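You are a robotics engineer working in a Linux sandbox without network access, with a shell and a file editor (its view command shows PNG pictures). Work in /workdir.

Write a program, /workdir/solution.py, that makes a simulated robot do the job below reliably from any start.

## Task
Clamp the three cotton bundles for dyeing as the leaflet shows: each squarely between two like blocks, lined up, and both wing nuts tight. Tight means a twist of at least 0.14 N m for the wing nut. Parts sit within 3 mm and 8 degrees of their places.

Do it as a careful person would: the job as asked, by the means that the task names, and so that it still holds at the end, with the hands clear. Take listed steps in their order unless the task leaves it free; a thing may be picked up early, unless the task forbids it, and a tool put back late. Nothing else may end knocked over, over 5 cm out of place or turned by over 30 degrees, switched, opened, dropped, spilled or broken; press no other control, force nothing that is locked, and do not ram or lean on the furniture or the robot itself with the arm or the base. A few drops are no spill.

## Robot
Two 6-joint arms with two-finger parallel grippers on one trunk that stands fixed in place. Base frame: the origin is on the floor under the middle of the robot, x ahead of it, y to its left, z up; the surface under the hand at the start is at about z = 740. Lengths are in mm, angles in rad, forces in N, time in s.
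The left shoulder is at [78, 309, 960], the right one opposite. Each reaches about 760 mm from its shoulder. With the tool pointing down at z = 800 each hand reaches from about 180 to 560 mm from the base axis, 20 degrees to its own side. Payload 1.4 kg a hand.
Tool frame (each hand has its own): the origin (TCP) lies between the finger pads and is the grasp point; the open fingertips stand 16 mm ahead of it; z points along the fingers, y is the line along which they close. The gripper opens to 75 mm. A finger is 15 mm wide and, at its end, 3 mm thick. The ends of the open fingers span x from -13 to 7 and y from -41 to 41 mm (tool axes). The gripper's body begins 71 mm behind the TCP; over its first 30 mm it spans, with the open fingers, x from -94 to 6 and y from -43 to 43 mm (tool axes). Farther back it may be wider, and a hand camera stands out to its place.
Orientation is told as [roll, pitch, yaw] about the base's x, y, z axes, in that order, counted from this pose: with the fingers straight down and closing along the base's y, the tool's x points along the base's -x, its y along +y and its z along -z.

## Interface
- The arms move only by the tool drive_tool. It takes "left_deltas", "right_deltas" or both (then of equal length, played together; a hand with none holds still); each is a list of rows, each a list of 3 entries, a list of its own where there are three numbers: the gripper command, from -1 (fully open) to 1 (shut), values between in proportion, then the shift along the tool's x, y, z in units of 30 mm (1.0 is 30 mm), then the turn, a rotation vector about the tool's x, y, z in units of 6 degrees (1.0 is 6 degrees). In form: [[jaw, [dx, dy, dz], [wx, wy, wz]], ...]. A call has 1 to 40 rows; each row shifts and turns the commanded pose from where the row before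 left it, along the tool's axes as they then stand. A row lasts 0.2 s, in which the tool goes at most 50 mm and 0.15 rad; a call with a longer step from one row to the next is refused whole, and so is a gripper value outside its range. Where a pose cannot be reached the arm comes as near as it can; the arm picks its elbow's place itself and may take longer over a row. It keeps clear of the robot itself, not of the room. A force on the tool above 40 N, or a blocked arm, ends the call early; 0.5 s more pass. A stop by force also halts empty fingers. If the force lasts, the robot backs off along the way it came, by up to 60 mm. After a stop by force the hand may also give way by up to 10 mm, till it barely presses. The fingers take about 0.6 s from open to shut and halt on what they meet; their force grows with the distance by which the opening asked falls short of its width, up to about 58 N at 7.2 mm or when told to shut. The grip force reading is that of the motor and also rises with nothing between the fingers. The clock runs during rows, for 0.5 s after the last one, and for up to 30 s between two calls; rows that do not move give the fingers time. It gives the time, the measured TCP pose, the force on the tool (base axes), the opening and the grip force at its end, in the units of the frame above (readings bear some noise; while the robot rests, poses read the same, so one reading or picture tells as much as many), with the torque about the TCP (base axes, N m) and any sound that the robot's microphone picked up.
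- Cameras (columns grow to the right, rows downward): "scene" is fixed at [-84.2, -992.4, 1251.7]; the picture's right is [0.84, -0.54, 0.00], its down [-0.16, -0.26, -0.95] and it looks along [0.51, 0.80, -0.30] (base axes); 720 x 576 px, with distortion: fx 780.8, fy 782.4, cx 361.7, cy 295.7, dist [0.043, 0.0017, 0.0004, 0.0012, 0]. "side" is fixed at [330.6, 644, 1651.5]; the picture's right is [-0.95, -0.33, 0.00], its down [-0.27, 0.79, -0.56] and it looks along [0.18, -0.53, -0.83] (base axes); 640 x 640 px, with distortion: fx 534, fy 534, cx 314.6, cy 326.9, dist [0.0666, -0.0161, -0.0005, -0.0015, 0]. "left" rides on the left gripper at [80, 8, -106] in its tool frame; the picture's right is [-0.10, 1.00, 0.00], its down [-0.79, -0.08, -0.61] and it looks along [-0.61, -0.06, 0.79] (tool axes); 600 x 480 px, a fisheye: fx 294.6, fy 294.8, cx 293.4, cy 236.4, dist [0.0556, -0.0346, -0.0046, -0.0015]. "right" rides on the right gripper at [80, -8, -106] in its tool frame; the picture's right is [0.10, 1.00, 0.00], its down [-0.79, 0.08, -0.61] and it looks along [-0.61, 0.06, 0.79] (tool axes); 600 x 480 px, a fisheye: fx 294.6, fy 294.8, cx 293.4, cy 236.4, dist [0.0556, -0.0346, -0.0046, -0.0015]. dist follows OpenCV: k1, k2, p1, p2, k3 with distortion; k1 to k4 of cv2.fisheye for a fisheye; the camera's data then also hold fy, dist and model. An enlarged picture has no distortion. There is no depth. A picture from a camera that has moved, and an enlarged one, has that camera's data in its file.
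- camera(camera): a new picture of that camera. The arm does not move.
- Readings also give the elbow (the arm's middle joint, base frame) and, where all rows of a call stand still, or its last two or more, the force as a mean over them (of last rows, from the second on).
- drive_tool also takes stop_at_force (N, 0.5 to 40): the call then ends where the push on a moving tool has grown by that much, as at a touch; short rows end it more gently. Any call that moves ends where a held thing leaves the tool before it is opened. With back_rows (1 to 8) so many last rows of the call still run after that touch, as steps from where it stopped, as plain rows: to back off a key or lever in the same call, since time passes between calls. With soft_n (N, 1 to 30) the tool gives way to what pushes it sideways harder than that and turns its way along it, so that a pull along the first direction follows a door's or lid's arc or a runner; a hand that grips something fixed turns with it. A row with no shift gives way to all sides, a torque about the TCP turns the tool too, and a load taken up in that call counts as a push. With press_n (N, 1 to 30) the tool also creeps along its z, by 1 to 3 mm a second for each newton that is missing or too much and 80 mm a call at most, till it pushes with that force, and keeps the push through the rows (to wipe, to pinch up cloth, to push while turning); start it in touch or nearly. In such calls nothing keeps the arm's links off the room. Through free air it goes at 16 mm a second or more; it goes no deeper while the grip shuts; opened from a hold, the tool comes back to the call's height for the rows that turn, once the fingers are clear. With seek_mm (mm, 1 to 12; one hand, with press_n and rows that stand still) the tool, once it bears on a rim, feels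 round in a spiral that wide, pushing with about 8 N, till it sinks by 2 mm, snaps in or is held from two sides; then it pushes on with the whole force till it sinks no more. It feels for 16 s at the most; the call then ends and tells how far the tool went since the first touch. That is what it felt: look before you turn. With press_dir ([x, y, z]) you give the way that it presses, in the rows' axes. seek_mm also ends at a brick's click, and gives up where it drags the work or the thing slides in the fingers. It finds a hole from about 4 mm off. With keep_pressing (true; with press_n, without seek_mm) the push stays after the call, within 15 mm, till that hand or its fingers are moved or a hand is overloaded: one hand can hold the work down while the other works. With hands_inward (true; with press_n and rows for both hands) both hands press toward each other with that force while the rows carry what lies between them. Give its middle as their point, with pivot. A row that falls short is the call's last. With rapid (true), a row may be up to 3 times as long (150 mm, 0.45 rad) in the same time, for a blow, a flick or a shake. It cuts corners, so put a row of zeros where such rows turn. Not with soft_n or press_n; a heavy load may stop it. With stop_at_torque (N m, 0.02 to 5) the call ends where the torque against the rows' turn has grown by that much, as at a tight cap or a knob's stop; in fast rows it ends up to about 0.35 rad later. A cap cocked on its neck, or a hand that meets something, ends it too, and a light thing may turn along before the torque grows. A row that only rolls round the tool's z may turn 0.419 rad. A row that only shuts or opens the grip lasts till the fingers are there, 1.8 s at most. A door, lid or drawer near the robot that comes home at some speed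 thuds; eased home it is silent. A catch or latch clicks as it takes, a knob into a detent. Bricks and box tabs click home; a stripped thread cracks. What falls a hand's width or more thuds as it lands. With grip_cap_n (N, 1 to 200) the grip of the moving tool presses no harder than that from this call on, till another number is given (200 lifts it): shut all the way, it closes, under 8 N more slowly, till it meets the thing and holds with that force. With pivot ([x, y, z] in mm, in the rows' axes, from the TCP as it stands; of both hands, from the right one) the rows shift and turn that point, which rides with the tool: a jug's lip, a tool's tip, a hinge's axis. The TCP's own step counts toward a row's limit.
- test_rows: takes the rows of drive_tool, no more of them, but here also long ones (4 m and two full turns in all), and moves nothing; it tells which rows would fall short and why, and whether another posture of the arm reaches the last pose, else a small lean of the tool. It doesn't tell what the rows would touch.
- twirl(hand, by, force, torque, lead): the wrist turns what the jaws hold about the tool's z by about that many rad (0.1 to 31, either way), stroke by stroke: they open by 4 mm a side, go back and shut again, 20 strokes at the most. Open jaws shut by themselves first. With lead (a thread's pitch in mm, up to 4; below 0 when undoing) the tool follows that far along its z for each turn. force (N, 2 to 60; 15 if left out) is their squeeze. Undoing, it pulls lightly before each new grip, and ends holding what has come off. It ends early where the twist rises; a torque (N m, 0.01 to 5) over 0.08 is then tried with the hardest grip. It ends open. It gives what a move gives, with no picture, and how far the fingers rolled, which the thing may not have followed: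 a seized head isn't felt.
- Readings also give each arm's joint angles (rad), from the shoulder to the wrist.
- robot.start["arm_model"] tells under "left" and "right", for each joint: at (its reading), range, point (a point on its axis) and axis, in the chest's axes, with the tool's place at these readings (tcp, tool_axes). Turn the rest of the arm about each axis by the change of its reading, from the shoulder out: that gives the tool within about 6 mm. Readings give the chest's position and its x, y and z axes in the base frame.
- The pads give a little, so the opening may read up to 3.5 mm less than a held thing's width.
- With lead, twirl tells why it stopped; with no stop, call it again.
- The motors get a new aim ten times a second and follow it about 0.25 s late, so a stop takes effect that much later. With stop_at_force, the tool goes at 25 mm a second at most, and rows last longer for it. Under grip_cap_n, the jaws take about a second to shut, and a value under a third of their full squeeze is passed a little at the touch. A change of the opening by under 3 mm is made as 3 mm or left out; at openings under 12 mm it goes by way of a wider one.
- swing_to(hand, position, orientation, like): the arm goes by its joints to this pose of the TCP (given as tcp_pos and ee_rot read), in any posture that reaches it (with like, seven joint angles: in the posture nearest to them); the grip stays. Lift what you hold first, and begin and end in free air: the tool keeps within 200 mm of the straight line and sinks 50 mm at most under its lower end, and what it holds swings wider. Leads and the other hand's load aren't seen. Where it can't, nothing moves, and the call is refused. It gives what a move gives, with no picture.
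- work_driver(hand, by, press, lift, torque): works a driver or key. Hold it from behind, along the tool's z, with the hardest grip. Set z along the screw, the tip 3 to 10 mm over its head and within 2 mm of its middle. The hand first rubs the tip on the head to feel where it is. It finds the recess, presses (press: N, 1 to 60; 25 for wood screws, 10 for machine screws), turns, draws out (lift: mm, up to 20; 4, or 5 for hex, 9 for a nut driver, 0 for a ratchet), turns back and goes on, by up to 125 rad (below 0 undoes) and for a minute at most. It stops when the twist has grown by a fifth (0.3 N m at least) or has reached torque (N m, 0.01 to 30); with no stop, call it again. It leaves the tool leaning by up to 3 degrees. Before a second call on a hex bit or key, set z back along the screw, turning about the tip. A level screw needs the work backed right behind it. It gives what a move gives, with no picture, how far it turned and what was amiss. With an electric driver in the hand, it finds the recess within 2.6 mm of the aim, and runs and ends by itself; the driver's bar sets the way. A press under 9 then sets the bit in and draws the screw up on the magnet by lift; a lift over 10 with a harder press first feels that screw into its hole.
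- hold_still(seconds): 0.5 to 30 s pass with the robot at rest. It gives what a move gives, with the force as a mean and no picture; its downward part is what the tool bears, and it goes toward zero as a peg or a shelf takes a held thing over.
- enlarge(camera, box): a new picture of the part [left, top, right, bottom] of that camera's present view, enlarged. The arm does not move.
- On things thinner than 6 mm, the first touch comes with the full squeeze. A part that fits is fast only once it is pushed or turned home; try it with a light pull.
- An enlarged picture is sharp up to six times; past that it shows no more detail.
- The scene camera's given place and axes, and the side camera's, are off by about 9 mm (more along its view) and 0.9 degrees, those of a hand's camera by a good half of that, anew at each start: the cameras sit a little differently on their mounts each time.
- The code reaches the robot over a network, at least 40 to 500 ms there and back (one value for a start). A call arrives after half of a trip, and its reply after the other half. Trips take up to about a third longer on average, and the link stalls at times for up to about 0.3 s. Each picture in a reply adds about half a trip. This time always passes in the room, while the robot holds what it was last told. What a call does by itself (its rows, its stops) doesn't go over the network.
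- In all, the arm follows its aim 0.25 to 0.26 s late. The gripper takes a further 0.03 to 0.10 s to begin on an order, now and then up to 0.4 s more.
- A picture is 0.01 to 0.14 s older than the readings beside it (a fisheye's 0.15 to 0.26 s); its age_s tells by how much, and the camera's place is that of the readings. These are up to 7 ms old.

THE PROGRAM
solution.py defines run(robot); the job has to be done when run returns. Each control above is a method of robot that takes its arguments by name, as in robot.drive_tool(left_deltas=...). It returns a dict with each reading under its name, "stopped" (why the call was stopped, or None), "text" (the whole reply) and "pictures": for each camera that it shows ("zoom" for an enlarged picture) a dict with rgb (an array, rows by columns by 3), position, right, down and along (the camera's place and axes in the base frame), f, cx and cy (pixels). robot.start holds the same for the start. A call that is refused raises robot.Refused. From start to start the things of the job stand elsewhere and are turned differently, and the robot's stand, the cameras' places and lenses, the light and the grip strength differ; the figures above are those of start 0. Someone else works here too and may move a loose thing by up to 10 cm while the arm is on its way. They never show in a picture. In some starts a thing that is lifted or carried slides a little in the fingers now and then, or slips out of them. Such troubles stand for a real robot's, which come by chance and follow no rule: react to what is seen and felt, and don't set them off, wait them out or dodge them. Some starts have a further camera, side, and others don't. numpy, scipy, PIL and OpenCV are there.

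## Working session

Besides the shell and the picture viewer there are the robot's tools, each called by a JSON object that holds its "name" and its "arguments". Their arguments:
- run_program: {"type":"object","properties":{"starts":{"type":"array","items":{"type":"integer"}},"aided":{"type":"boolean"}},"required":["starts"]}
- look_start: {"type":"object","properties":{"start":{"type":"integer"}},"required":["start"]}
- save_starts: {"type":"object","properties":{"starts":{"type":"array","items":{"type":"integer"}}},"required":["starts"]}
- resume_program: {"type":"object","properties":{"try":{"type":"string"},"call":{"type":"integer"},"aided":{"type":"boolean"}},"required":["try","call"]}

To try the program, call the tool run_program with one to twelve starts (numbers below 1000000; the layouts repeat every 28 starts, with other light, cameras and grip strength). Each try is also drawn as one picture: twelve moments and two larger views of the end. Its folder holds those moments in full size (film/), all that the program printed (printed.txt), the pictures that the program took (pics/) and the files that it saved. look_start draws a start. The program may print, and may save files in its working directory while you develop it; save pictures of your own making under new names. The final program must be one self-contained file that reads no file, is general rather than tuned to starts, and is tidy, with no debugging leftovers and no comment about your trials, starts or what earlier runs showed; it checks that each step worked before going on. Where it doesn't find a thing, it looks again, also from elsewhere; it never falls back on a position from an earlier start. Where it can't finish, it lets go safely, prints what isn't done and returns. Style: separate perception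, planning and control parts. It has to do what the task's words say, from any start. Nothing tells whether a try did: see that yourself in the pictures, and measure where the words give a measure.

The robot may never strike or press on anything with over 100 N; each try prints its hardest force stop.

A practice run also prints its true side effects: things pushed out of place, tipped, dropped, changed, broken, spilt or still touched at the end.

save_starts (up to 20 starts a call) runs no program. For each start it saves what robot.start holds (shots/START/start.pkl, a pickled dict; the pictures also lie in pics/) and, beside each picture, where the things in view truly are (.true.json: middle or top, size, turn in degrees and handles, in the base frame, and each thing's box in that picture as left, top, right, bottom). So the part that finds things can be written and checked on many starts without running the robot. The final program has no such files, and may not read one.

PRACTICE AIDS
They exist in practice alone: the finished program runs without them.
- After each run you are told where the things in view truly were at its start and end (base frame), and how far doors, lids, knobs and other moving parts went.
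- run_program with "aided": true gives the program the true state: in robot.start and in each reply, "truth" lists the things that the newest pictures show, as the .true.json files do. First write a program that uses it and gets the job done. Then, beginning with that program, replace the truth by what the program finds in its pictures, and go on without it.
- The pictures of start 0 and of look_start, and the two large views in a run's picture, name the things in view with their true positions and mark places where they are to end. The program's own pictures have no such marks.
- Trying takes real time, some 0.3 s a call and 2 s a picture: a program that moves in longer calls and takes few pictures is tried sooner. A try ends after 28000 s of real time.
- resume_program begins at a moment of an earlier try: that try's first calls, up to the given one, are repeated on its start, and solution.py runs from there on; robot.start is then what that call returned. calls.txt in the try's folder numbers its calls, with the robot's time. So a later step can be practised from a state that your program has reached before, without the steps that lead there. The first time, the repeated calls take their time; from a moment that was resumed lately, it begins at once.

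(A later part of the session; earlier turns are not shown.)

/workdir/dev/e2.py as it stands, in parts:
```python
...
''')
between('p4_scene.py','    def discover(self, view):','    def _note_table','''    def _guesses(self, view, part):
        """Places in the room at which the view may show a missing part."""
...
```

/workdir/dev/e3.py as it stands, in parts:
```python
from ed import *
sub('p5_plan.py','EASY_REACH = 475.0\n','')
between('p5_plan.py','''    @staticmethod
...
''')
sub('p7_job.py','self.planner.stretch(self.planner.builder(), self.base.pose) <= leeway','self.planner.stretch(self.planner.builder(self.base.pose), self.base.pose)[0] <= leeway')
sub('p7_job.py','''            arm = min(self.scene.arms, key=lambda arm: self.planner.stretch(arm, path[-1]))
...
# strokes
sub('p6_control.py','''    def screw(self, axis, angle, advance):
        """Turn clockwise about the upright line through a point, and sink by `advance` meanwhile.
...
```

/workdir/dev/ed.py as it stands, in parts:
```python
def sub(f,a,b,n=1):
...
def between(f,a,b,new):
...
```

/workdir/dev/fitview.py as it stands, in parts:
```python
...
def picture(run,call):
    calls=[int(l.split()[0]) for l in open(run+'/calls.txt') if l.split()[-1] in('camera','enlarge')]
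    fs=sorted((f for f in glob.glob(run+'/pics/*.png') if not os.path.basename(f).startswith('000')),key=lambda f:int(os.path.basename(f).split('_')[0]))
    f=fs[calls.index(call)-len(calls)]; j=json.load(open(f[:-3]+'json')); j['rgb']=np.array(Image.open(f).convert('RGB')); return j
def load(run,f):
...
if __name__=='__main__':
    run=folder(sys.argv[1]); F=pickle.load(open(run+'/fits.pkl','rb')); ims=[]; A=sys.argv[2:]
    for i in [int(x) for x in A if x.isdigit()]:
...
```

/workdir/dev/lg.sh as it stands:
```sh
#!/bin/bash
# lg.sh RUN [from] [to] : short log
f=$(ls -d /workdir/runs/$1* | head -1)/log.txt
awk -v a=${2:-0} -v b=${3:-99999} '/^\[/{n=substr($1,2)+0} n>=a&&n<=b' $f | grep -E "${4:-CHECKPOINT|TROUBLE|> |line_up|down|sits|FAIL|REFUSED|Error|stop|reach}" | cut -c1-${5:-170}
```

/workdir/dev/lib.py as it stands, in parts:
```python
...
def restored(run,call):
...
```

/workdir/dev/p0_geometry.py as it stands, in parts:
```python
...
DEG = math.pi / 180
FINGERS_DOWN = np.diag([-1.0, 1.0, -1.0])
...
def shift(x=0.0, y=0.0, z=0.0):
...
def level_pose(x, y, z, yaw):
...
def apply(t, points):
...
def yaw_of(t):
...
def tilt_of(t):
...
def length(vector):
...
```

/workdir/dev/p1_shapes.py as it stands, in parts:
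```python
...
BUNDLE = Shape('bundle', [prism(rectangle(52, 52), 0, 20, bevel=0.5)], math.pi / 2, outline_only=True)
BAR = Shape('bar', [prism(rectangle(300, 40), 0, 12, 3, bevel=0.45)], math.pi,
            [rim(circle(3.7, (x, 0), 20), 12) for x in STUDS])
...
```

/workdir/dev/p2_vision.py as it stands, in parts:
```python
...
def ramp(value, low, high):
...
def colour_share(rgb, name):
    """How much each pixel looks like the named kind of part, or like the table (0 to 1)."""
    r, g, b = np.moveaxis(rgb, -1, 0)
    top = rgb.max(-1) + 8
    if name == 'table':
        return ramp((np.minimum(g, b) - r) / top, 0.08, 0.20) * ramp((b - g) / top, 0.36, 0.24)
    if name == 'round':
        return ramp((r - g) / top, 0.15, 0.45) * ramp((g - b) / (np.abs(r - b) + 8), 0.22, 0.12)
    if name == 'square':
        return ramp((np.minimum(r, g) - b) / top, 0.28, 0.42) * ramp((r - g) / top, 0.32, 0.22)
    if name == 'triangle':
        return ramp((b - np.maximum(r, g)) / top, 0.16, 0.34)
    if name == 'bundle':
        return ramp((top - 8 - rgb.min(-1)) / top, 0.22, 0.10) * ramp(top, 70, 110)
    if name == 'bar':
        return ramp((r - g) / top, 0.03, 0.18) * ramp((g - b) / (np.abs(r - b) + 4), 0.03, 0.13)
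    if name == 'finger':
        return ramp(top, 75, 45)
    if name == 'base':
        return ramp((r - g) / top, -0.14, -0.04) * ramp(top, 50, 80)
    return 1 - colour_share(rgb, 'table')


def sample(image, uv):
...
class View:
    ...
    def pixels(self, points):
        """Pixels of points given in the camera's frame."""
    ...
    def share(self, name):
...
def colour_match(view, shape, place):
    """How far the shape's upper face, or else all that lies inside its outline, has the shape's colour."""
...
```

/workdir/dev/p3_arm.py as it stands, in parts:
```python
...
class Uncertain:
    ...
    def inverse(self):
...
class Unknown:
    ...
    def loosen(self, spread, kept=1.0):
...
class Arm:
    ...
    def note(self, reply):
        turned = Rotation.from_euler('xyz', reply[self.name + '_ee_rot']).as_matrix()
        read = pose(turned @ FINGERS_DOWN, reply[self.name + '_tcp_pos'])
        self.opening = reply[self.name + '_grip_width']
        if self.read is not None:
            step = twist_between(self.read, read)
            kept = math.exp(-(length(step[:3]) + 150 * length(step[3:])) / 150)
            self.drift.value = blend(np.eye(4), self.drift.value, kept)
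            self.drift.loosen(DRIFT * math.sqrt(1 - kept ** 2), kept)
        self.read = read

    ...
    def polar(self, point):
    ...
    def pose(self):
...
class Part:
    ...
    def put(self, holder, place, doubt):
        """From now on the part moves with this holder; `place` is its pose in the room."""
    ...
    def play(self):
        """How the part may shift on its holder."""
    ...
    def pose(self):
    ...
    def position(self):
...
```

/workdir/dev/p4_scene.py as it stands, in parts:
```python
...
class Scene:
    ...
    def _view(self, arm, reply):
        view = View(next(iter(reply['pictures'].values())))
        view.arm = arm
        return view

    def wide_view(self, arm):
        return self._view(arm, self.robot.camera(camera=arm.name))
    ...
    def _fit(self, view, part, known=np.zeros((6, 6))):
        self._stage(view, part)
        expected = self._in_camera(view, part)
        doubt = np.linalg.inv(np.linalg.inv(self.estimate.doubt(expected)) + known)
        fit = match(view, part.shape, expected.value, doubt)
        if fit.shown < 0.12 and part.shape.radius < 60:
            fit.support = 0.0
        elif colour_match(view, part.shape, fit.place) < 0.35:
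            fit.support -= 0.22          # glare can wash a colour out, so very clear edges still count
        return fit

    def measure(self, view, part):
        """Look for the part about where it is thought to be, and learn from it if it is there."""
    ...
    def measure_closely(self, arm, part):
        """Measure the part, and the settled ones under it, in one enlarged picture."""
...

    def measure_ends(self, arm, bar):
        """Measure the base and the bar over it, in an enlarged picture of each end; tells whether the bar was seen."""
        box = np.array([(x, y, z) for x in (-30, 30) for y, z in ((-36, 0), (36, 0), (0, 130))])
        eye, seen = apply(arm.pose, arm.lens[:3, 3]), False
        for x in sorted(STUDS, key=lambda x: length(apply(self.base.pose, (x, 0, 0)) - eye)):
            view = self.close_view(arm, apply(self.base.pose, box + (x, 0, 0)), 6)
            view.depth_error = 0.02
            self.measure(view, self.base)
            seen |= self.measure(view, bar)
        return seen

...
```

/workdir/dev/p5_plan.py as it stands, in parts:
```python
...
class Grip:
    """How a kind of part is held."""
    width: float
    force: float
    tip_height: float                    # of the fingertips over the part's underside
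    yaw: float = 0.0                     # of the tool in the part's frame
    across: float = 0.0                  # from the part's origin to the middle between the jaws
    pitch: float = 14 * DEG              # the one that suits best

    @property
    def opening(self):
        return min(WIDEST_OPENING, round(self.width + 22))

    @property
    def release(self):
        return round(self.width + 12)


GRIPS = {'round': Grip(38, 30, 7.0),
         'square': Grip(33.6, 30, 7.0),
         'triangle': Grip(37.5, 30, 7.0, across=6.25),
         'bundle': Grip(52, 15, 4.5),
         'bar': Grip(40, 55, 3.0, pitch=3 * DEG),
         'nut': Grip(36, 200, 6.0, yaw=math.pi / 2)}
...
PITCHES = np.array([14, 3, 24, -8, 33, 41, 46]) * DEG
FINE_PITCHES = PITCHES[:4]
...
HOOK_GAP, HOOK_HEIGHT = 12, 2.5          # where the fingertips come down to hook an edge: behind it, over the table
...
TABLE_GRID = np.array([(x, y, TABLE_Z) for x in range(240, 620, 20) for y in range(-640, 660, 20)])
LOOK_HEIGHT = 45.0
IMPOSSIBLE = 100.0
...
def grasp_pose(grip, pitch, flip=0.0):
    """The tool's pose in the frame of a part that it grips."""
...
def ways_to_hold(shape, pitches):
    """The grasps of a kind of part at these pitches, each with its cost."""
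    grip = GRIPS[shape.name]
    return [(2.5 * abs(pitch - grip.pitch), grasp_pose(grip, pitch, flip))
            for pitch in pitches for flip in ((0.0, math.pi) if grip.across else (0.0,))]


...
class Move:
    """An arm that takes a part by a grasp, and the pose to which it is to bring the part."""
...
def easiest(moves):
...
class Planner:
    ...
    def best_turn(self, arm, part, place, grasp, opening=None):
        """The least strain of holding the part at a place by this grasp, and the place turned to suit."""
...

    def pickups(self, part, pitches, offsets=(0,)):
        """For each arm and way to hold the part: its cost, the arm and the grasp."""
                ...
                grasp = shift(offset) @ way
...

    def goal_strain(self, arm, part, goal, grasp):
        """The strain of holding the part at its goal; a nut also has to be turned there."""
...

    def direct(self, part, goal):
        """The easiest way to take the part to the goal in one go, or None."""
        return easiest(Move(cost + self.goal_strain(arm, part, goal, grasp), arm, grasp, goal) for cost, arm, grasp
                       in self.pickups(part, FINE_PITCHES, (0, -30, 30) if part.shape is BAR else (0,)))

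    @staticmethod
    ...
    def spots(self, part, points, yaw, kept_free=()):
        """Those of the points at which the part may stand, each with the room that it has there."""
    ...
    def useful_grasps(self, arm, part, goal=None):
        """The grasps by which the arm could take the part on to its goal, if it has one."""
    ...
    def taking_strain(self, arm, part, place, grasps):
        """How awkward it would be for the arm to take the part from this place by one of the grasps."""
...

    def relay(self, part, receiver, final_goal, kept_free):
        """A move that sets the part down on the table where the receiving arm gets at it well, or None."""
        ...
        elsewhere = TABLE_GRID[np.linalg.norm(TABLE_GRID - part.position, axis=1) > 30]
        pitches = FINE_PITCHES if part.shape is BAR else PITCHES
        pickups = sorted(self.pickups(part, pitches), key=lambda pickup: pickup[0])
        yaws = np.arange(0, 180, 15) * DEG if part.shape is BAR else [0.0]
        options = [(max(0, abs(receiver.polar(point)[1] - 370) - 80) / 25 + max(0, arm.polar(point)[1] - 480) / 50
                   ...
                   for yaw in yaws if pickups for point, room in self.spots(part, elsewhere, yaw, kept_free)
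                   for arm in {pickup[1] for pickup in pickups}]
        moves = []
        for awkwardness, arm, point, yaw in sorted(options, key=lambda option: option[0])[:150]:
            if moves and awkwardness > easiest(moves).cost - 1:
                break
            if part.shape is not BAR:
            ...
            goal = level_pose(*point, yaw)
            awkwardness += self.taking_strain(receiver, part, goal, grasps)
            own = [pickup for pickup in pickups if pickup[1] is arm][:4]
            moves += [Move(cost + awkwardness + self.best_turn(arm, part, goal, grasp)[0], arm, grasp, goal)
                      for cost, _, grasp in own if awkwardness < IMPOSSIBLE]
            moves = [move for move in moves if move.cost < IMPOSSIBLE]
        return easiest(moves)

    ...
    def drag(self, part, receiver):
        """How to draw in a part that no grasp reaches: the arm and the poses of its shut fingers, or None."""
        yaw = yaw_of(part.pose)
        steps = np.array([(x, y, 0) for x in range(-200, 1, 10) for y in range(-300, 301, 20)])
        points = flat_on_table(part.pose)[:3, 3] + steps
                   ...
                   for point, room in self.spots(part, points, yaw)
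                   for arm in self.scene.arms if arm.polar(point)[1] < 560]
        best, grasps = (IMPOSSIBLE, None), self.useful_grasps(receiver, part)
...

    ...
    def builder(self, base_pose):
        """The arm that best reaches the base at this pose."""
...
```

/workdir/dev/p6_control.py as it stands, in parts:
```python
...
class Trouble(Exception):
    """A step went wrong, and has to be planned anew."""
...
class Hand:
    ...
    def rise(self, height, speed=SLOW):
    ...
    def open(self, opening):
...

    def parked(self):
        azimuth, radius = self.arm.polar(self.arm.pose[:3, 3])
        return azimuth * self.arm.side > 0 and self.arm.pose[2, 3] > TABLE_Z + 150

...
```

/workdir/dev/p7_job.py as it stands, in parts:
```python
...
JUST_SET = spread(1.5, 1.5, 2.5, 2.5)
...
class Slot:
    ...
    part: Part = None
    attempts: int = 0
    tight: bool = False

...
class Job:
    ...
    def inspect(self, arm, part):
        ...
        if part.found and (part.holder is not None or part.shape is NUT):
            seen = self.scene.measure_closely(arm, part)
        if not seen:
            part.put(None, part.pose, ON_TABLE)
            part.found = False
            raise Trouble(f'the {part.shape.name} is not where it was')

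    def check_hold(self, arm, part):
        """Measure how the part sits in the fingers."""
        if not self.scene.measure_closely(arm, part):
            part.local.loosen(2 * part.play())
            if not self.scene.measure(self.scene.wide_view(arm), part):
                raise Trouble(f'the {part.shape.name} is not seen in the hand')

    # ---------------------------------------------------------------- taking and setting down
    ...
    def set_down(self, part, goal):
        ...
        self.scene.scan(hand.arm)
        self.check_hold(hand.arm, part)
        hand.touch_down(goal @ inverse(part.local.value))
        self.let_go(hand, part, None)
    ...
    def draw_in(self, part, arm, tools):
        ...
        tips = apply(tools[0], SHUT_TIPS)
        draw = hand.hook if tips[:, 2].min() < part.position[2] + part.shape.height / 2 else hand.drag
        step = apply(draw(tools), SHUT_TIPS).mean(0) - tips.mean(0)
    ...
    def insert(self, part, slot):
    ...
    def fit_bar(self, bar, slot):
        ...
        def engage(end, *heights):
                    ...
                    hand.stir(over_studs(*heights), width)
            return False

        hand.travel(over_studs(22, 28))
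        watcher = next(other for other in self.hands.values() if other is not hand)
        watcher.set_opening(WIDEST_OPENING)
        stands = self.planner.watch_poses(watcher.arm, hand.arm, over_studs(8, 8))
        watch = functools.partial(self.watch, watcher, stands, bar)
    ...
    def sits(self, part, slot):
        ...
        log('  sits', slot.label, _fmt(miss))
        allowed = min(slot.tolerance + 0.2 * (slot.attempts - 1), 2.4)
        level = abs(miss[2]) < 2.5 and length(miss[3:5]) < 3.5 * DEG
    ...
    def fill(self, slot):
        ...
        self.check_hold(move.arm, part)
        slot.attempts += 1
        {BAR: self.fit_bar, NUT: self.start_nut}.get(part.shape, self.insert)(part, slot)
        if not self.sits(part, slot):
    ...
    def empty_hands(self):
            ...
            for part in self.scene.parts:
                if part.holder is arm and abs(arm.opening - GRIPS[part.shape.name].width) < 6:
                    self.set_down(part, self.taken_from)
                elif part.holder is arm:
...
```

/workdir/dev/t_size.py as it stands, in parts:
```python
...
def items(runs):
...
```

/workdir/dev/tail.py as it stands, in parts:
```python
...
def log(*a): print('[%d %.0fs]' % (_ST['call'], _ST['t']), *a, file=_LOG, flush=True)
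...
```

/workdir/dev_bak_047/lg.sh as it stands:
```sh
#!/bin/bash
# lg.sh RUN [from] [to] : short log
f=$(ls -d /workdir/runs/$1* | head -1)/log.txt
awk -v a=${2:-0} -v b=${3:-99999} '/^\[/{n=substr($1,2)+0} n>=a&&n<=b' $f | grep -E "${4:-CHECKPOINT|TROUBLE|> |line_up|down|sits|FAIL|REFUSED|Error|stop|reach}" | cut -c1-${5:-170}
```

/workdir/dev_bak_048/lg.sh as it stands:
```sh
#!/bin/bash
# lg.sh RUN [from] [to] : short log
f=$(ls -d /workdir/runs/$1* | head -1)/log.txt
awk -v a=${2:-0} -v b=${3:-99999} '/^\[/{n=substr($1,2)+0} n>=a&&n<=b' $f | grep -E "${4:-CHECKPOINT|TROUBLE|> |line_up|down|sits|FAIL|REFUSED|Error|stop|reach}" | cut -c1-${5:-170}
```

```bash
cd /workdir/dev; export OMP_NUM_THREADS=1 OPENBLAS_NUM_THREADS=1; sed -n '/^def patches/,/^def best_cover/p' p2_vision.py; cat > /tmp/t5.py <<'E'
import sys; sys.path.insert(0,'/workdir/dev')
from fitview import *
rows=[]
for run in sorted(glob.glob('/workdir/runs/058_*')+glob.glob('/workdir/runs/052_*')):
    F=pickle.load(open(run+'/fits.pkl','rb')); got={}
    calls=[int(l.split()[0]) for l in open(run+'/calls.txt') if l.split()[-1] in('camera','enlarge')]
    fs=sorted((f for f in glob.glob(run+'/pics/*.png') if not os.path.basename(f).startswith('000')),key=lambda f:int(os.path.basename(f).split('_')[0]))
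    for f in F[:300]:
        if f['shape']=='bundle' and f['support']>0.8 and f['shown']>0.9 and length(f['place'][:3,3])>200:
            name=os.path.basename(fs[calls.index(f['call'])-len(calls)]).split('_')[1][:-4]
            if name=='zoom' or len(got.get(name,[]))>=3: continue
            v=load(run,f); pts=BUNDLE.solids[0].points; p=apply(f['place'],pts[pts[:,2]>pts[:,2].max()-.1]*(.6,.6,1)); rgb=sample(v.rgb,v.pixels(p)[None])[0].mean(0)
            t=np.median(v.rgb[v.share('table')>0.3],0)
            got.setdefault(name,[]).append(np.r_[rgb,t])
    for k,g in got.items():
        g=np.mean(g,0); rows.append(g); print(os.path.basename(run)[-3:],k[0],g.round(),'b r/g b/g %.2f %.2f  t %.2f %.2f'%(g[0]/g[1],g[2]/g[1],g[3]/g[4],g[5]/g[4]))
R=np.array(rows); a=np.log(R[:,[0,2]]/R[:,[1]]); b=np.log(R[:,[3,5]]/R[:,[4]])
print('mean',np.exp(a.mean(0)),np.exp(b.mean(0)),'sd',a.std(0)*100,b.std(0)*100,(a-b).std(0)*100)
E
python /tmp/t5.py
```

```text
def patches(view, shape):
    """Poses in the room for the patches that have the shape's colour and size and lie on the table."""
    mask = (view.share(shape.name) > 0.5).astype(np.uint8)
    if shape is NUT:
        # Steel has no colour of its own, so the yellow rule that is printed on the table is cut out.
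        mask[cv2.dilate(view.share('square'), np.ones((7, 7))) > 0.4] = 0
        mask = cv2.morphologyEx(mask, cv2.MORPH_CLOSE, np.ones((3, 3)))
    else:
        mask = cv2.morphologyEx(mask, cv2.MORPH_OPEN, np.ones((7, 7) if shape is BASE else (3, 3)))
    long, short = np.sort(np.ptp(shape.corners[:, :2], axis=0))[::-1]
    least = 0.4 if shape is NUT else 0.75
    count, labels, stats, _ = cv2.connectedComponentsWithStats(mask)
    for label in np.flatnonzero(stats[1:, cv2.CC_STAT_AREA] >= 25) + 1:
        patch = (labels == label).astype(np.uint8)
        around = cv2.dilate(patch, np.ones((11, 11))) > cv2.dilate(patch, np.ones((5, 5)))
        ground = view.on_level(np.argwhere(patch)[:, ::-1], TABLE_Z + 12)
        middle, sides, angle = cv2.minAreaRect(ground[:, :2].astype(np.float32))
        if (view.share('table')[around].mean() > 0.45
                and least * long < max(sides) < 1.2 * long + 35 and least * short < min(sides) < 1.2 * short + 35):
            yield level_pose(*middle, TABLE_Z, angle * DEG + (math.pi / 2 if sides[1] > sides[0] else 0))


def best_cover(view, shape):
112 r [239. 233. 221.  98. 150. 143.] b r/g b/g 1.02 0.95  t 0.66 0.95
112 l [245. 233. 222.  90. 133. 125.] b r/g b/g 1.05 0.95  t 0.67 0.94
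113 r [252. 252. 250. 116. 177. 174.] b r/g b/g 1.00 0.99  t 0.66 0.98
113 l [254. 250. 237. 121. 176. 168.] b r/g b/g 1.02 0.95  t 0.69 0.95
114 l [233. 233. 235.  92. 145. 149.] b r/g b/g 1.00 1.01  t 0.63 1.03
114 r [244. 245. 242. 108. 168. 171.] b r/g b/g 1.00 0.99  t 0.64 1.02
115 r [254. 252. 245. 100. 157. 155.] b r/g b/g 1.01 0.98  t 0.64 0.99
115 l [248. 248. 246.  94. 150. 152.] b r/g b/g 1.00 0.99  t 0.63 1.01
116 l [253. 253. 252. 123. 182. 181.] b r/g b/g 1.00 1.00  t 0.67 0.99
116 r [254. 254. 253. 131. 191. 192.] b r/g b/g 1.00 1.00  t 0.69 1.01
117 r [247. 247. 244. 102. 157. 154.] b r/g b/g 1.00 0.99  t 0.65 0.98
117 l [246. 245. 237.  98. 151. 147.] b r/g b/g 1.00 0.97  t 0.65 0.97
118 r [237. 235. 229.  94. 145. 144.] b r/g b/g 1.01 0.97  t 0.65 1.00
118 l [255. 255. 255. 113. 174. 177.] b r/g b/g 1.00 1.00  t 0.65 1.02
119 r [220. 237. 238.  89. 152. 154.] b r/g b/g 0.93 1.01  t 0.59 1.01
119 l [240. 236. 225. 100. 153. 145.] b r/g b/g 1.02 0.95  t 0.65 0.95
120 r [200. 197. 199.  72. 116. 126.] b r/g b/g 1.01 1.01  t 0.62 1.09
120 l [174. 170. 164.  64. 103. 107.] b r/g b/g 1.02 0.96  t 0.62 1.04
121 l [204. 212. 222.  76. 126. 139.] b r/g b/g 0.96 1.05  t 0.60 1.10
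121 r [222. 234. 242.  78. 133. 148.] b r/g b/g 0.95 1.04  t 0.59 1.11
122 r [252. 248. 239. 120. 170. 160.] b r/g b/g 1.02 0.96  t 0.70 0.94
122 l [237. 237. 237. 125. 173. 169.] b r/g b/g 1.00 1.00  t 0.72 0.98
123 r [229. 226. 222.  89. 137. 139.] b r/g b/g 1.01 0.98  t 0.65 1.01
123 l [236. 248. 253.  91. 150. 158.] b r/g b/g 0.95 1.02  t 0.61 1.06
126 r [220. 216. 212.  91. 139. 140.] b r/g b/g 1.02 0.98  t 0.65 1.01
126 l [234. 231. 228.  88. 136. 137.] b r/g b/g 1.01 0.99  t 0.65 1.01
127 r [224. 208. 194.  85. 127. 123.] b r/g b/g 1.08 0.93  t 0.67 0.97
127 l [228. 223. 217.  86. 136. 137.] b r/g b/g 1.02 0.97  t 0.63 1.01
129 r [254. 254. 253. 130. 180. 172.] b r/g b/g 1.00 0.99  t 0.72 0.96
129 l [254. 252. 246. 134. 182. 171.] b r/g b/g 1.01 0.98  t 0.73 0.94
131 r [235. 237. 233.  94. 151. 154.] b r/g b/g 0.99 0.98  t 0.62 1.02
131 l [230. 231. 229.  83. 134. 137.] b r/g b/g 0.99 0.99  t 0.62 1.02
132 r [237. 236. 224.  87. 140. 134.] b r/g b/g 1.01 0.95  t 0.62 0.96
132 l [214. 213. 203.  80. 128. 123.] b r/g b/g 1.00 0.96  t 0.62 0.96
136 r [242. 247. 247.  84. 142. 150.] b r/g b/g 0.98 1.00  t 0.59 1.05
136 l [248. 250. 251.  87. 147. 154.] b r/g b/g 0.99 1.00  t 0.60 1.05
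137 r [235. 226. 206.  95. 141. 125.] b r/g b/g 1.04 0.91  t 0.68 0.89
137 l [249. 250. 249. 115. 175. 166.] b r/g b/g 1.00 1.00  t 0.66 0.95
139 r [223. 222. 217.  93. 144. 145.] b r/g b/g 1.01 0.98  t 0.64 1.01
139 l [245. 245. 244. 102. 156. 160.] b r/g b/g 1.00 1.00  t 0.65 1.03
140 r [225. 225. 222. 101. 158. 163.] b r/g b/g 1.00 0.99  t 0.64 1.03
140 l [232. 245. 250.  91. 156. 168.] b r/g b/g 0.95 1.02  t 0.59 1.08
143 r [194. 191. 190.  80. 123. 126.] b r/g b/g 1.01 1.00  t 0.65 1.02
143 l [255. 250. 239. 118. 168. 163.] b r/g b/g 1.02 0.95  t 0.70 0.97
144 r [201. 202. 200.  80. 126. 128.] b r/g b/g 1.00 0.99  t 0.63 1.02
144 l [241. 243. 242.  99. 155. 158.] b r/g b/g 0.99 0.99  t 0.64 1.02
148 r [242. 245. 244. 106. 165. 163.] b r/g b/g 0.99 1.00  t 0.65 0.99
148 l [241. 231. 217. 108. 157. 145.] b r/g b/g 1.04 0.94  t 0.69 0.92
mean [1.   0.98] [0.65 1.  ] sd [2.56 2.62] [5.36 4.57] [4.35 2.89]
```

```bash
cd /workdir/dev; cp -r ../dev ../dev_bak_058; cat ed.py; cat > /tmp/e1.py <<'E'
import sys; sys.path.insert(0,'/workdir/dev')
from ed import *
sub('p3_arm.py','''        read = pose(turned @ FINGERS_DOWN, reply[self.name + '_tcp_pos'])
        self.opening = reply[self.name + '_grip_width']
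        if self.read is not None:
''','''        self.opening = reply[self.name + '_grip_width']
        self.note_pose(pose(turned @ FINGERS_DOWN, reply[self.name + '_tcp_pos']))

    def note_pose(self, read):
        if self.read is not None:
''')
sub('p4_scene.py','''        view.arm = arm
        return view
''','''        view.arm = arm
        arm.note_pose(view.pose @ inverse(arm.lens))         # a joint may have crept since the last move
        return view
''')
sub('p4_scene.py','''        elif colour_match(view, part.shape, fit.place) < 0.35:
''','''        elif part.holder is not view.arm and colour_match(view, part.shape, fit.place) < 0.35:
''')
sub('p2_vision.py',"/ top, 0.22, 0.10) * ramp(top, 70, 110)","/ top, 0.25, 0.13) * ramp(top, 70, 110)")
sub('p4_scene.py','''    def measure_ends(self''','''    def measure_afresh(self, arm, part):
        """Measure the part in a wide view, with more doubt of where it lies on its holder."""
        part.local.loosen(2 * part.play())
        return self.measure(self.wide_view(arm), part)

    def measure_in_hand(self, arm, part):
        return self.measure_closely(arm, part) or self.measure_afresh(arm, part)

    def measure_ends(self''')
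sub('p7_job.py','''            seen = self.scene.measure_closely(arm, part)
        if not seen:
''','''            seen = self.scene.measure_closely(arm, part)
        if not seen and part.holder is self.base:
            self.hands[arm].rise(LOOK_HEIGHT)
            seen = self.scene.measure_afresh(arm, part)
        if not seen:
''')
sub('p7_job.py','''        if not self.scene.measure_closely(arm, part):
            part.local.loosen(2 * part.play())
            if not self.scene.measure(self.scene.wide_view(arm), part):
                raise Trouble(f'the {part.shape.name} is not seen in the hand')
''','''        if not self.scene.measure_in_hand(arm, part):
            raise Trouble(f'the {part.shape.name} is not seen in the hand')
''')
sub('p7_job.py','''        self.check_hold(hand.arm, part)
        hand.touch_down''','''        if not self.scene.measure_in_hand(hand.arm, part) and not hand.feels(part):
            raise Trouble(f'the {part.shape.name} has slipped out of the hand')
        hand.touch_down''')
sub('p7_job.py','''                if part.holder is arm and abs(arm.opening - GRIPS[part.shape.name].width) < 6:
''','''                if part.holder is arm and hand.feels(part):
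''')
sub('p6_control.py','''    def parked(self):
''','''    def feels(self, part):
        """Whether the fingers stand as far apart as the part is wide."""
        return abs(self.arm.opening - GRIPS[part.shape.name].width) < 6

    def parked(self):
''')
sub('p7_job.py',"part.position[2] + part.shape.height / 2 else","part.position[2] + 2 * HOOK_HEIGHT else")
sub('p7_job.py','''    attempts: int = 0
''','''    brought: list = field(default_factory=list)      # the part of each attempt
''')
sub('p7_job.py',"0.2 * (slot.attempts - 1)","0.2 * (len(slot.brought) - 1)")
sub('p7_job.py',"        slot.attempts += 1\n","        slot.brought.append(part)\n")
sub('p7_job.py','''            return False
        used = [other''','''            return False
        if slot.brought and not slot.brought[-1].found:
            # It is not on the table, so it may lie in the slot, and nothing else must be laid there.
            slot.brought[-1].put(self.base, self.base.pose @ slot.place, 2 * JUST_SET)
            slot.brought[-1].found = True
        used = [other''')
E
python /tmp/e1.py; grep -n attempts *.py
```

```text
def sub(f,a,b,n=1):
    s=open(f).read(); assert s.count(a)>=1,(f,a[:60]); assert n==0 or s.count(a)==n,(f,a[:60],s.count(a)); open(f,'w').write(s.replace(a,b))
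def between(f,a,b,new):
    s=open(f).read(); i=s.index(a); j=s.index(b,i) if b else len(s); open(f,'w').write(s[:i]+new+s[j:])
```

```bash
cd /workdir/dev; export OMP_NUM_THREADS=1 OPENBLAS_NUM_THREADS=1; cat > /tmp/t3.py <<'E'
import sys; sys.path.insert(0,'/workdir/dev')
from lib import *
job=restored('058_start140',int(sys.argv[1])); P=job.planner; S=job.scene; bar=S.bar
rec=P.builder(S.base.pose); goal=S.base.pose@job.slots[9].place; print(rec.name)
grasps=[shift(o)@g for g in P.useful_grasps(rec,bar,goal) for o in (0,-30,30)]
pk={o:list(P.pickups(bar,FINE_PITCHES,(o,-o))) for o in (0,30,60,90)}
elsewhere = TABLE_GRID[np.linalg.norm(TABLE_GRID - bar.position, axis=1) > 30]
for yaw in np.arange(0,180,15)*DEG:
    sp=P.spots(bar,elsewhere,yaw); ok=[]
    for pt,room in sp:
        if rec.polar(pt)[1]<620 and S.arms[1].polar(pt)[1]<660:
            g=level_pose(*pt,yaw); t=P.taking_strain(rec,bar,g,grasps)
            if t<100:
                r={o:round(min(P.best_turn(a,bar,g,gr)[0] for c,a,gr in pk[o]),1) for o in pk}; r={o:x for o,x in r.items() if x<100}
                if r: ok.append((int(pt[0]),int(pt[1]),round(room),round(t,1),r))
    print(round(yaw/DEG),len(sp),ok[:8],len(ok))
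E
python /tmp/t3.py 357
```

```text
left
0 55 [] 0
15 79 [(540, 40, 12, np.float64(0.1), {30: np.float64(0.1), 60: np.float64(0.9)})] 1
30 85 [] 0
45 129 [(540, 80, 11, np.float64(0.7), {30: np.float64(1.2), 60: np.float64(0.7), 90: np.float64(0.7)})] 1
60 240 [(500, 40, 11, np.float64(1.4), {0: np.float64(0.6), 30: np.float64(0.3), 60: np.float64(0.1), 90: np.float64(0.1)})] 1
75 271 [(480, -40, 10, np.float64(0.8), {0: np.float64(0.1), 30: np.float64(0.1), 60: np.float64(0.1), 90: np.float64(0.1)}), (500, 0, 13, np.float64(1.1), {0: np.float64(0.1), 30: np.float64(0.1), 60: np.float64(0.1), 90: np.float64(0.1)}), (520, 60, 18, np.float64(0.7), {30: np.float64(0.2), 60: np.float64(0.1), 90: np.float64(0.1)}), (520, 100, 13, np.float64(0.2), {60: np.float64(0.4), 90: np.float64(0.1)}), (540, 120, 22, np.float64(1.0), {90: np.float64(0.5)})] 5
90 280 [(520, 0, 21, np.float64(0.4), {0: np.float64(0.5), 30: np.float64(0.2), 60: np.float64(0.2), 90: np.float64(0.2)}), (520, 20, 19, np.float64(0.2), {30: np.float64(0.2), 60: np.float64(0.2), 90: np.float64(0.2)}), (520, 40, 23, np.float64(0.2), {30: np.float64(0.8), 60: np.float64(0.2), 90: np.float64(0.2)}), (520, 60, 21, np.float64(0.2), {60: np.float64(0.5), 90: np.float64(0.2)}), (520, 80, 19, np.float64(0.2), {90: np.float64(0.2)}), (520, 100, 23, np.float64(0.2), {90: np.float64(0.8)}), (540, 40, 36, np.float64(0.7), {90: np.float64(0.3)}), (540, 60, 37, np.float64(0.3), {90: np.float64(0.9)})] 8
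105 304 [] 0
120 267 [] 0
135 150 [] 0
150 87 [(520, -60, 11, np.float64(0.0), {0: np.float64(0.1), 30: np.float64(0.1), 60: np.float64(0.2), 90: np.float64(0.2)}), (540, -60, 16, np.float64(0.4), {0: np.float64(0.1), 30: np.float64(0.2), 60: np.float64(0.2), 90: np.float64(0.2)})] 2
165 82 [] 0
```

```bash
cd /workdir/dev; export OMP_NUM_THREADS=1 OPENBLAS_NUM_THREADS=1; cat > /tmp/e2.py <<'E'
import sys; sys.path.insert(0,'/workdir/dev')
from ed import *
sub('p5_plan.py','''    pitch: float = 14 * DEG              # the one that suits best
''','''    pitch: float = 14 * DEG              # the one that suits best
    offsets: tuple = (0,)                # where along the part it may be held
''')
sub('p5_plan.py',"pitch=3 * DEG),","pitch=3 * DEG, offsets=(0, -30, 30)),")
sub('p5_plan.py','''    return [(2.5 * abs(pitch - grip.pitch), grasp_pose(grip, pitch, flip))
            for pitch in pitches for flip in ((0.0, math.pi) if grip.across else (0.0,))]
''','''    return [(2.5 * abs(pitch - grip.pitch) + abs(offset) / 60, shift(offset) @ grasp_pose(grip, pitch, flip))
            for pitch in pitches for flip in ((0.0, math.pi) if grip.across else (0.0,)) for offset in grip.offsets]
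''')
between('p5_plan.py','    def pickups(','    def goal_strain','''    def pickups(self, part, pitches):
        """For each arm and way to hold the part: its cost, the arm and the grasp."""
        for arm, (cost, grasp) in itertools.product(self.scene.arms, ways_to_hold(part.shape, pitches)):
            if arm.polar(part.position)[1] < 720:
                strain, turned = self.best_turn(arm, part, part.pose, grasp, GRIPS[part.shape.name].opening)
                if strain < IMPOSSIBLE:
                    yield strain + cost, arm, inverse(part.pose) @ turned @ grasp

''')
sub('p5_plan.py','''        return easiest(Move(cost + self.goal_strain(arm, part, goal, grasp), arm, grasp, goal) for cost, arm, grasp
                       in self.pickups(part, FINE_PITCHES, (0, -30, 30) if part.shape is BAR else (0,)))
''','''        return easiest(Move(cost + self.goal_strain(arm, part, goal, grasp), arm, grasp, goal)
                       for cost, arm, grasp in self.pickups(part, FINE_PITCHES))
''')
sub('p5_plan.py','''        pitches = FINE_PITCHES if part.shape is BAR else PITCHES
        pickups = sorted(self.pickups(part, pitches), key=lambda pickup: pickup[0])
''','''        pickups = sorted(self.first_pickups(part), key=lambda pickup: pickup[0])
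''')
sub('p5_plan.py','''    def relay(self''','''    def first_pickups(self, part):
        """The pickups that will do for a part which is only to be set down elsewhere."""
        return self.pickups(part, FINE_PITCHES if part.shape is BAR else PITCHES)

    def relay(self''')
sub('p5_plan.py','''                   for arm in {pickup[1] for pickup in pickups}]
        moves = []
        for awkwardness, arm, point, yaw in sorted(options, key=lambda option: option[0])[:150]:
''','''                   for arm in {pickup[1] for pickup in pickups}
                   if receiver.polar(point)[1] < 600 and arm.polar(point)[1] < (600 if part.shape is BAR else 720)]
        moves = []
        for awkwardness, arm, point, yaw in sorted(options, key=lambda option: option[0])[:400]:
''')
sub('p5_plan.py','''            awkwardness += self.taking_strain(receiver, part, goal, grasps)
            own = [pickup for pickup in pickups if pickup[1] is arm][:4]
            moves += [Move(cost + awkwardness + self.best_turn(arm, part, goal, grasp)[0], arm, grasp, goal)
                      for cost, _, grasp in own if awkwardness < IMPOSSIBLE]
''','''            awkwardness += self.taking_strain(receiver, part, goal, grasps)
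            own = [pickup for pickup in pickups if pickup[1] is arm][:7]
            moves += [Move(cost + awkwardness + self.best_turn(arm, part, goal, grasp)[0], arm, grasp, goal)
                      for cost, _, grasp in own if awkwardness < IMPOSSIBLE]
''')
sub('p5_plan.py','''        """How to draw in a part that no grasp reaches: the arm and the poses of its shut fingers, or None."""
        yaw = yaw_of(part.pose)
''','''        """How to draw in a part that cannot be carried: the arm and the poses of its shut fingers, or None."""
        yaw = yaw_of(part.pose)
        takers = [receiver] if any(self.first_pickups(part)) else self.scene.arms
''')
sub('p5_plan.py',"                   for arm in self.scene.arms if arm.polar(point)[1] < 560]","                   for arm in takers if arm.polar(point)[1] < 560]")
E
python /tmp/e2.py; cat > /tmp/t3.py <<'E'
import sys,time; sys.path.insert(0,'/workdir/dev')
from lib import *
job=restored('058_start140',int(sys.argv[1])); P=job.planner; S=job.scene; bar=S.bar
rec=P.builder(S.base.pose); goal=S.base.pose@job.slots[9].place; print(rec.name)
t=time.time(); m=P.relay(bar,rec,goal,()); print(m and (m.cost,m.arm.name,m.grasp[:3,3],tilt_of(m.grasp)/DEG,m.goal[:3,3],yaw_of(m.goal)/DEG),time.time()-t)
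t=time.time(); d=P.drag(bar,rec); print(d and (d[0].name,d[1][0][:3,3],d[1][-1][:3,3]),time.time()-t)
E
python /tmp/t3.py 357; python /tmp/t3.py 321; timeout 500 python t_plan.py 0 1 2 3 4 5 6 7
```

```text
left
(np.float64(8.428257927992881), 'right', array([-3.63, -0.  , 20.1 ]), 14.000000000000579, array([480., -40., 740.]), 75.0) 2.336911678314209
('left', array([ 518.26, -151.35,  765.73]), array([524.96, 142.05, 768.  ])) 1.474381685256958
left
None 0.08059573173522949
('right', array([ 681.35, -139.37,  757.03]), array([ 559.09, -157.36,  758.39])) 8.562686204910278
0 stretch 51 -> [-60  40] 0 [] left left | HOOK bar~r[-130  -20] tilt33 roll-86(5s) bar>r[480   0]165(1s) moves 6 12s
1 stretch 98 -> [-120   20] 0 ['bundle', 'bundle'] right right | HOOK bar~l[-40   0] tilt8 roll-85(1s) bar>l[320 120]90(1s) moves 7 10s
2 stretch 83 -> [-80   0] -40 [] left left | HOOK bar~l[-170   20] tilt45 roll86(30s) moves 3 35s
3 stretch 34 -> [-60  20] 0 [] left left | HOOK bar~l[-150  120] tilt33 roll-86(3s) moves 5 8s
4 stretch 52 -> [-60  20] -12 [] right left | press bundle~l[-180  140] tilt48 roll-87(24s) HOOK bar~l[-160    0] tilt39 roll-86(8s) moves 4 36s
5 stretch -88 left | moves 0 3s
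6 stretch -20 left | press bar~l[ -90 -300] tilt11 roll85(2s) bar>r[400   0]119(1s) moves 5 7s
7 stretch -58 left | moves 1 3s
```

```bash
cd /workdir/dev; export OMP_NUM_THREADS=1 OPENBLAS_NUM_THREADS=1; timeout 560 python t_plan.py $(seq 8 27); ./lg.sh 052_start118 0 9999 "CHECKPOINT|> " 100 | grep -A8 "fill bar" | head -12
```

```text
8 stretch 54 -> [-59   0] -24 [] right left | HOOK bar~r[-119   40] tilt24 roll85(2s) moves 1 7s
9 stretch -58 left | moves 0 3s
10 stretch 24 -> [-19  20] -11 [] left left | press bar~l[-160  280] tilt21 roll85(6s) moves 5 16s
11 stretch 32 -> [19 20] 40 [] left left | moves 1 4s
12 stretch 105 -> [-100   39] -12 ['triangle'] right left | moves 3 6s
13 stretch 26 -> [20 20] -12 [] left left | moves 0 4s
14 stretch 46 -> [-60   0] -12 ['bundle'] left left | HOOK bar~l[-90 -40] tilt33 roll86(17s) moves 1 24s
15 stretch 52 -> [-60  20] -12 [] right left | HOOK bar~l[-70   0] tilt18 roll-85(3s) moves 3 8s
16 stretch -5 left | moves 0 4s
17 stretch 43 -> [-40   0] -11 [] left left | press square~l[-160  -80] tilt29 roll86(5s) HOOK bar~l[-110   40] tilt26 roll-85(2s) moves 6 13s
18 stretch 95 -> [-60   0] -39 [] right left | press bar~l[-80 180] tilt14 roll85(3s) moves 4 8s
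19 stretch 0 -> [-20   0] 0 [] left left | HOOK bar~l[-100  -80] tilt36 roll86(13s) moves 3 17s
20 stretch 70 -> [ 0 59] -40 [] left left | HOOK bar~l[-50   0] tilt26 roll85(13s) moves 2 18s
21 stretch -24 left | moves 0 3s
22 stretch -40 left | HOOK bar~l[-50   0] tilt14 roll85(1s) moves 3 4s
23 stretch 107 -> [-100  -80] 54 ['nut'] left left | moves 1 5s
24 stretch 103 -> [-40 100] -54 ['round'] left left | HOOK bar~l[-110   40] tilt39 roll86(25s) moves 6 32s
25 stretch 115 -> [-100   60] -12 ['round', 'round'] right left | press square~l[-170  -40] tilt33 roll86(3s) HOOK bar~l[-110    0] tilt26 roll85(3s) moves 6 12s
26 stretch 16 -> [-20  40] 24 ['triangle'] left left | moves 1 5s
27 stretch 58 -> [-60  19] -12 ['bundle'] right left | HOOK bar~r[-90 -40] tilt29 roll86(4s) moves 3 11s
[300 599s] CHECKPOINT fill bar
[300 599s] > take bar9 left
[309 620s] > fit_bar bar9 bar
[354 702s] CHECKPOINT fill wing nut by the round blocks
[354 702s] > take nut11 left
[363 728s] > start_nut nut11 wing nut by the round blocks
[386 770s] CHECKPOINT fill wing nut by the triangle blocks
[386 770s] > bring nut12  
[386 770s] > take nut12 right
```

```bash
cd /workdir/dev; python build.py
```

```text
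2398 lines
```

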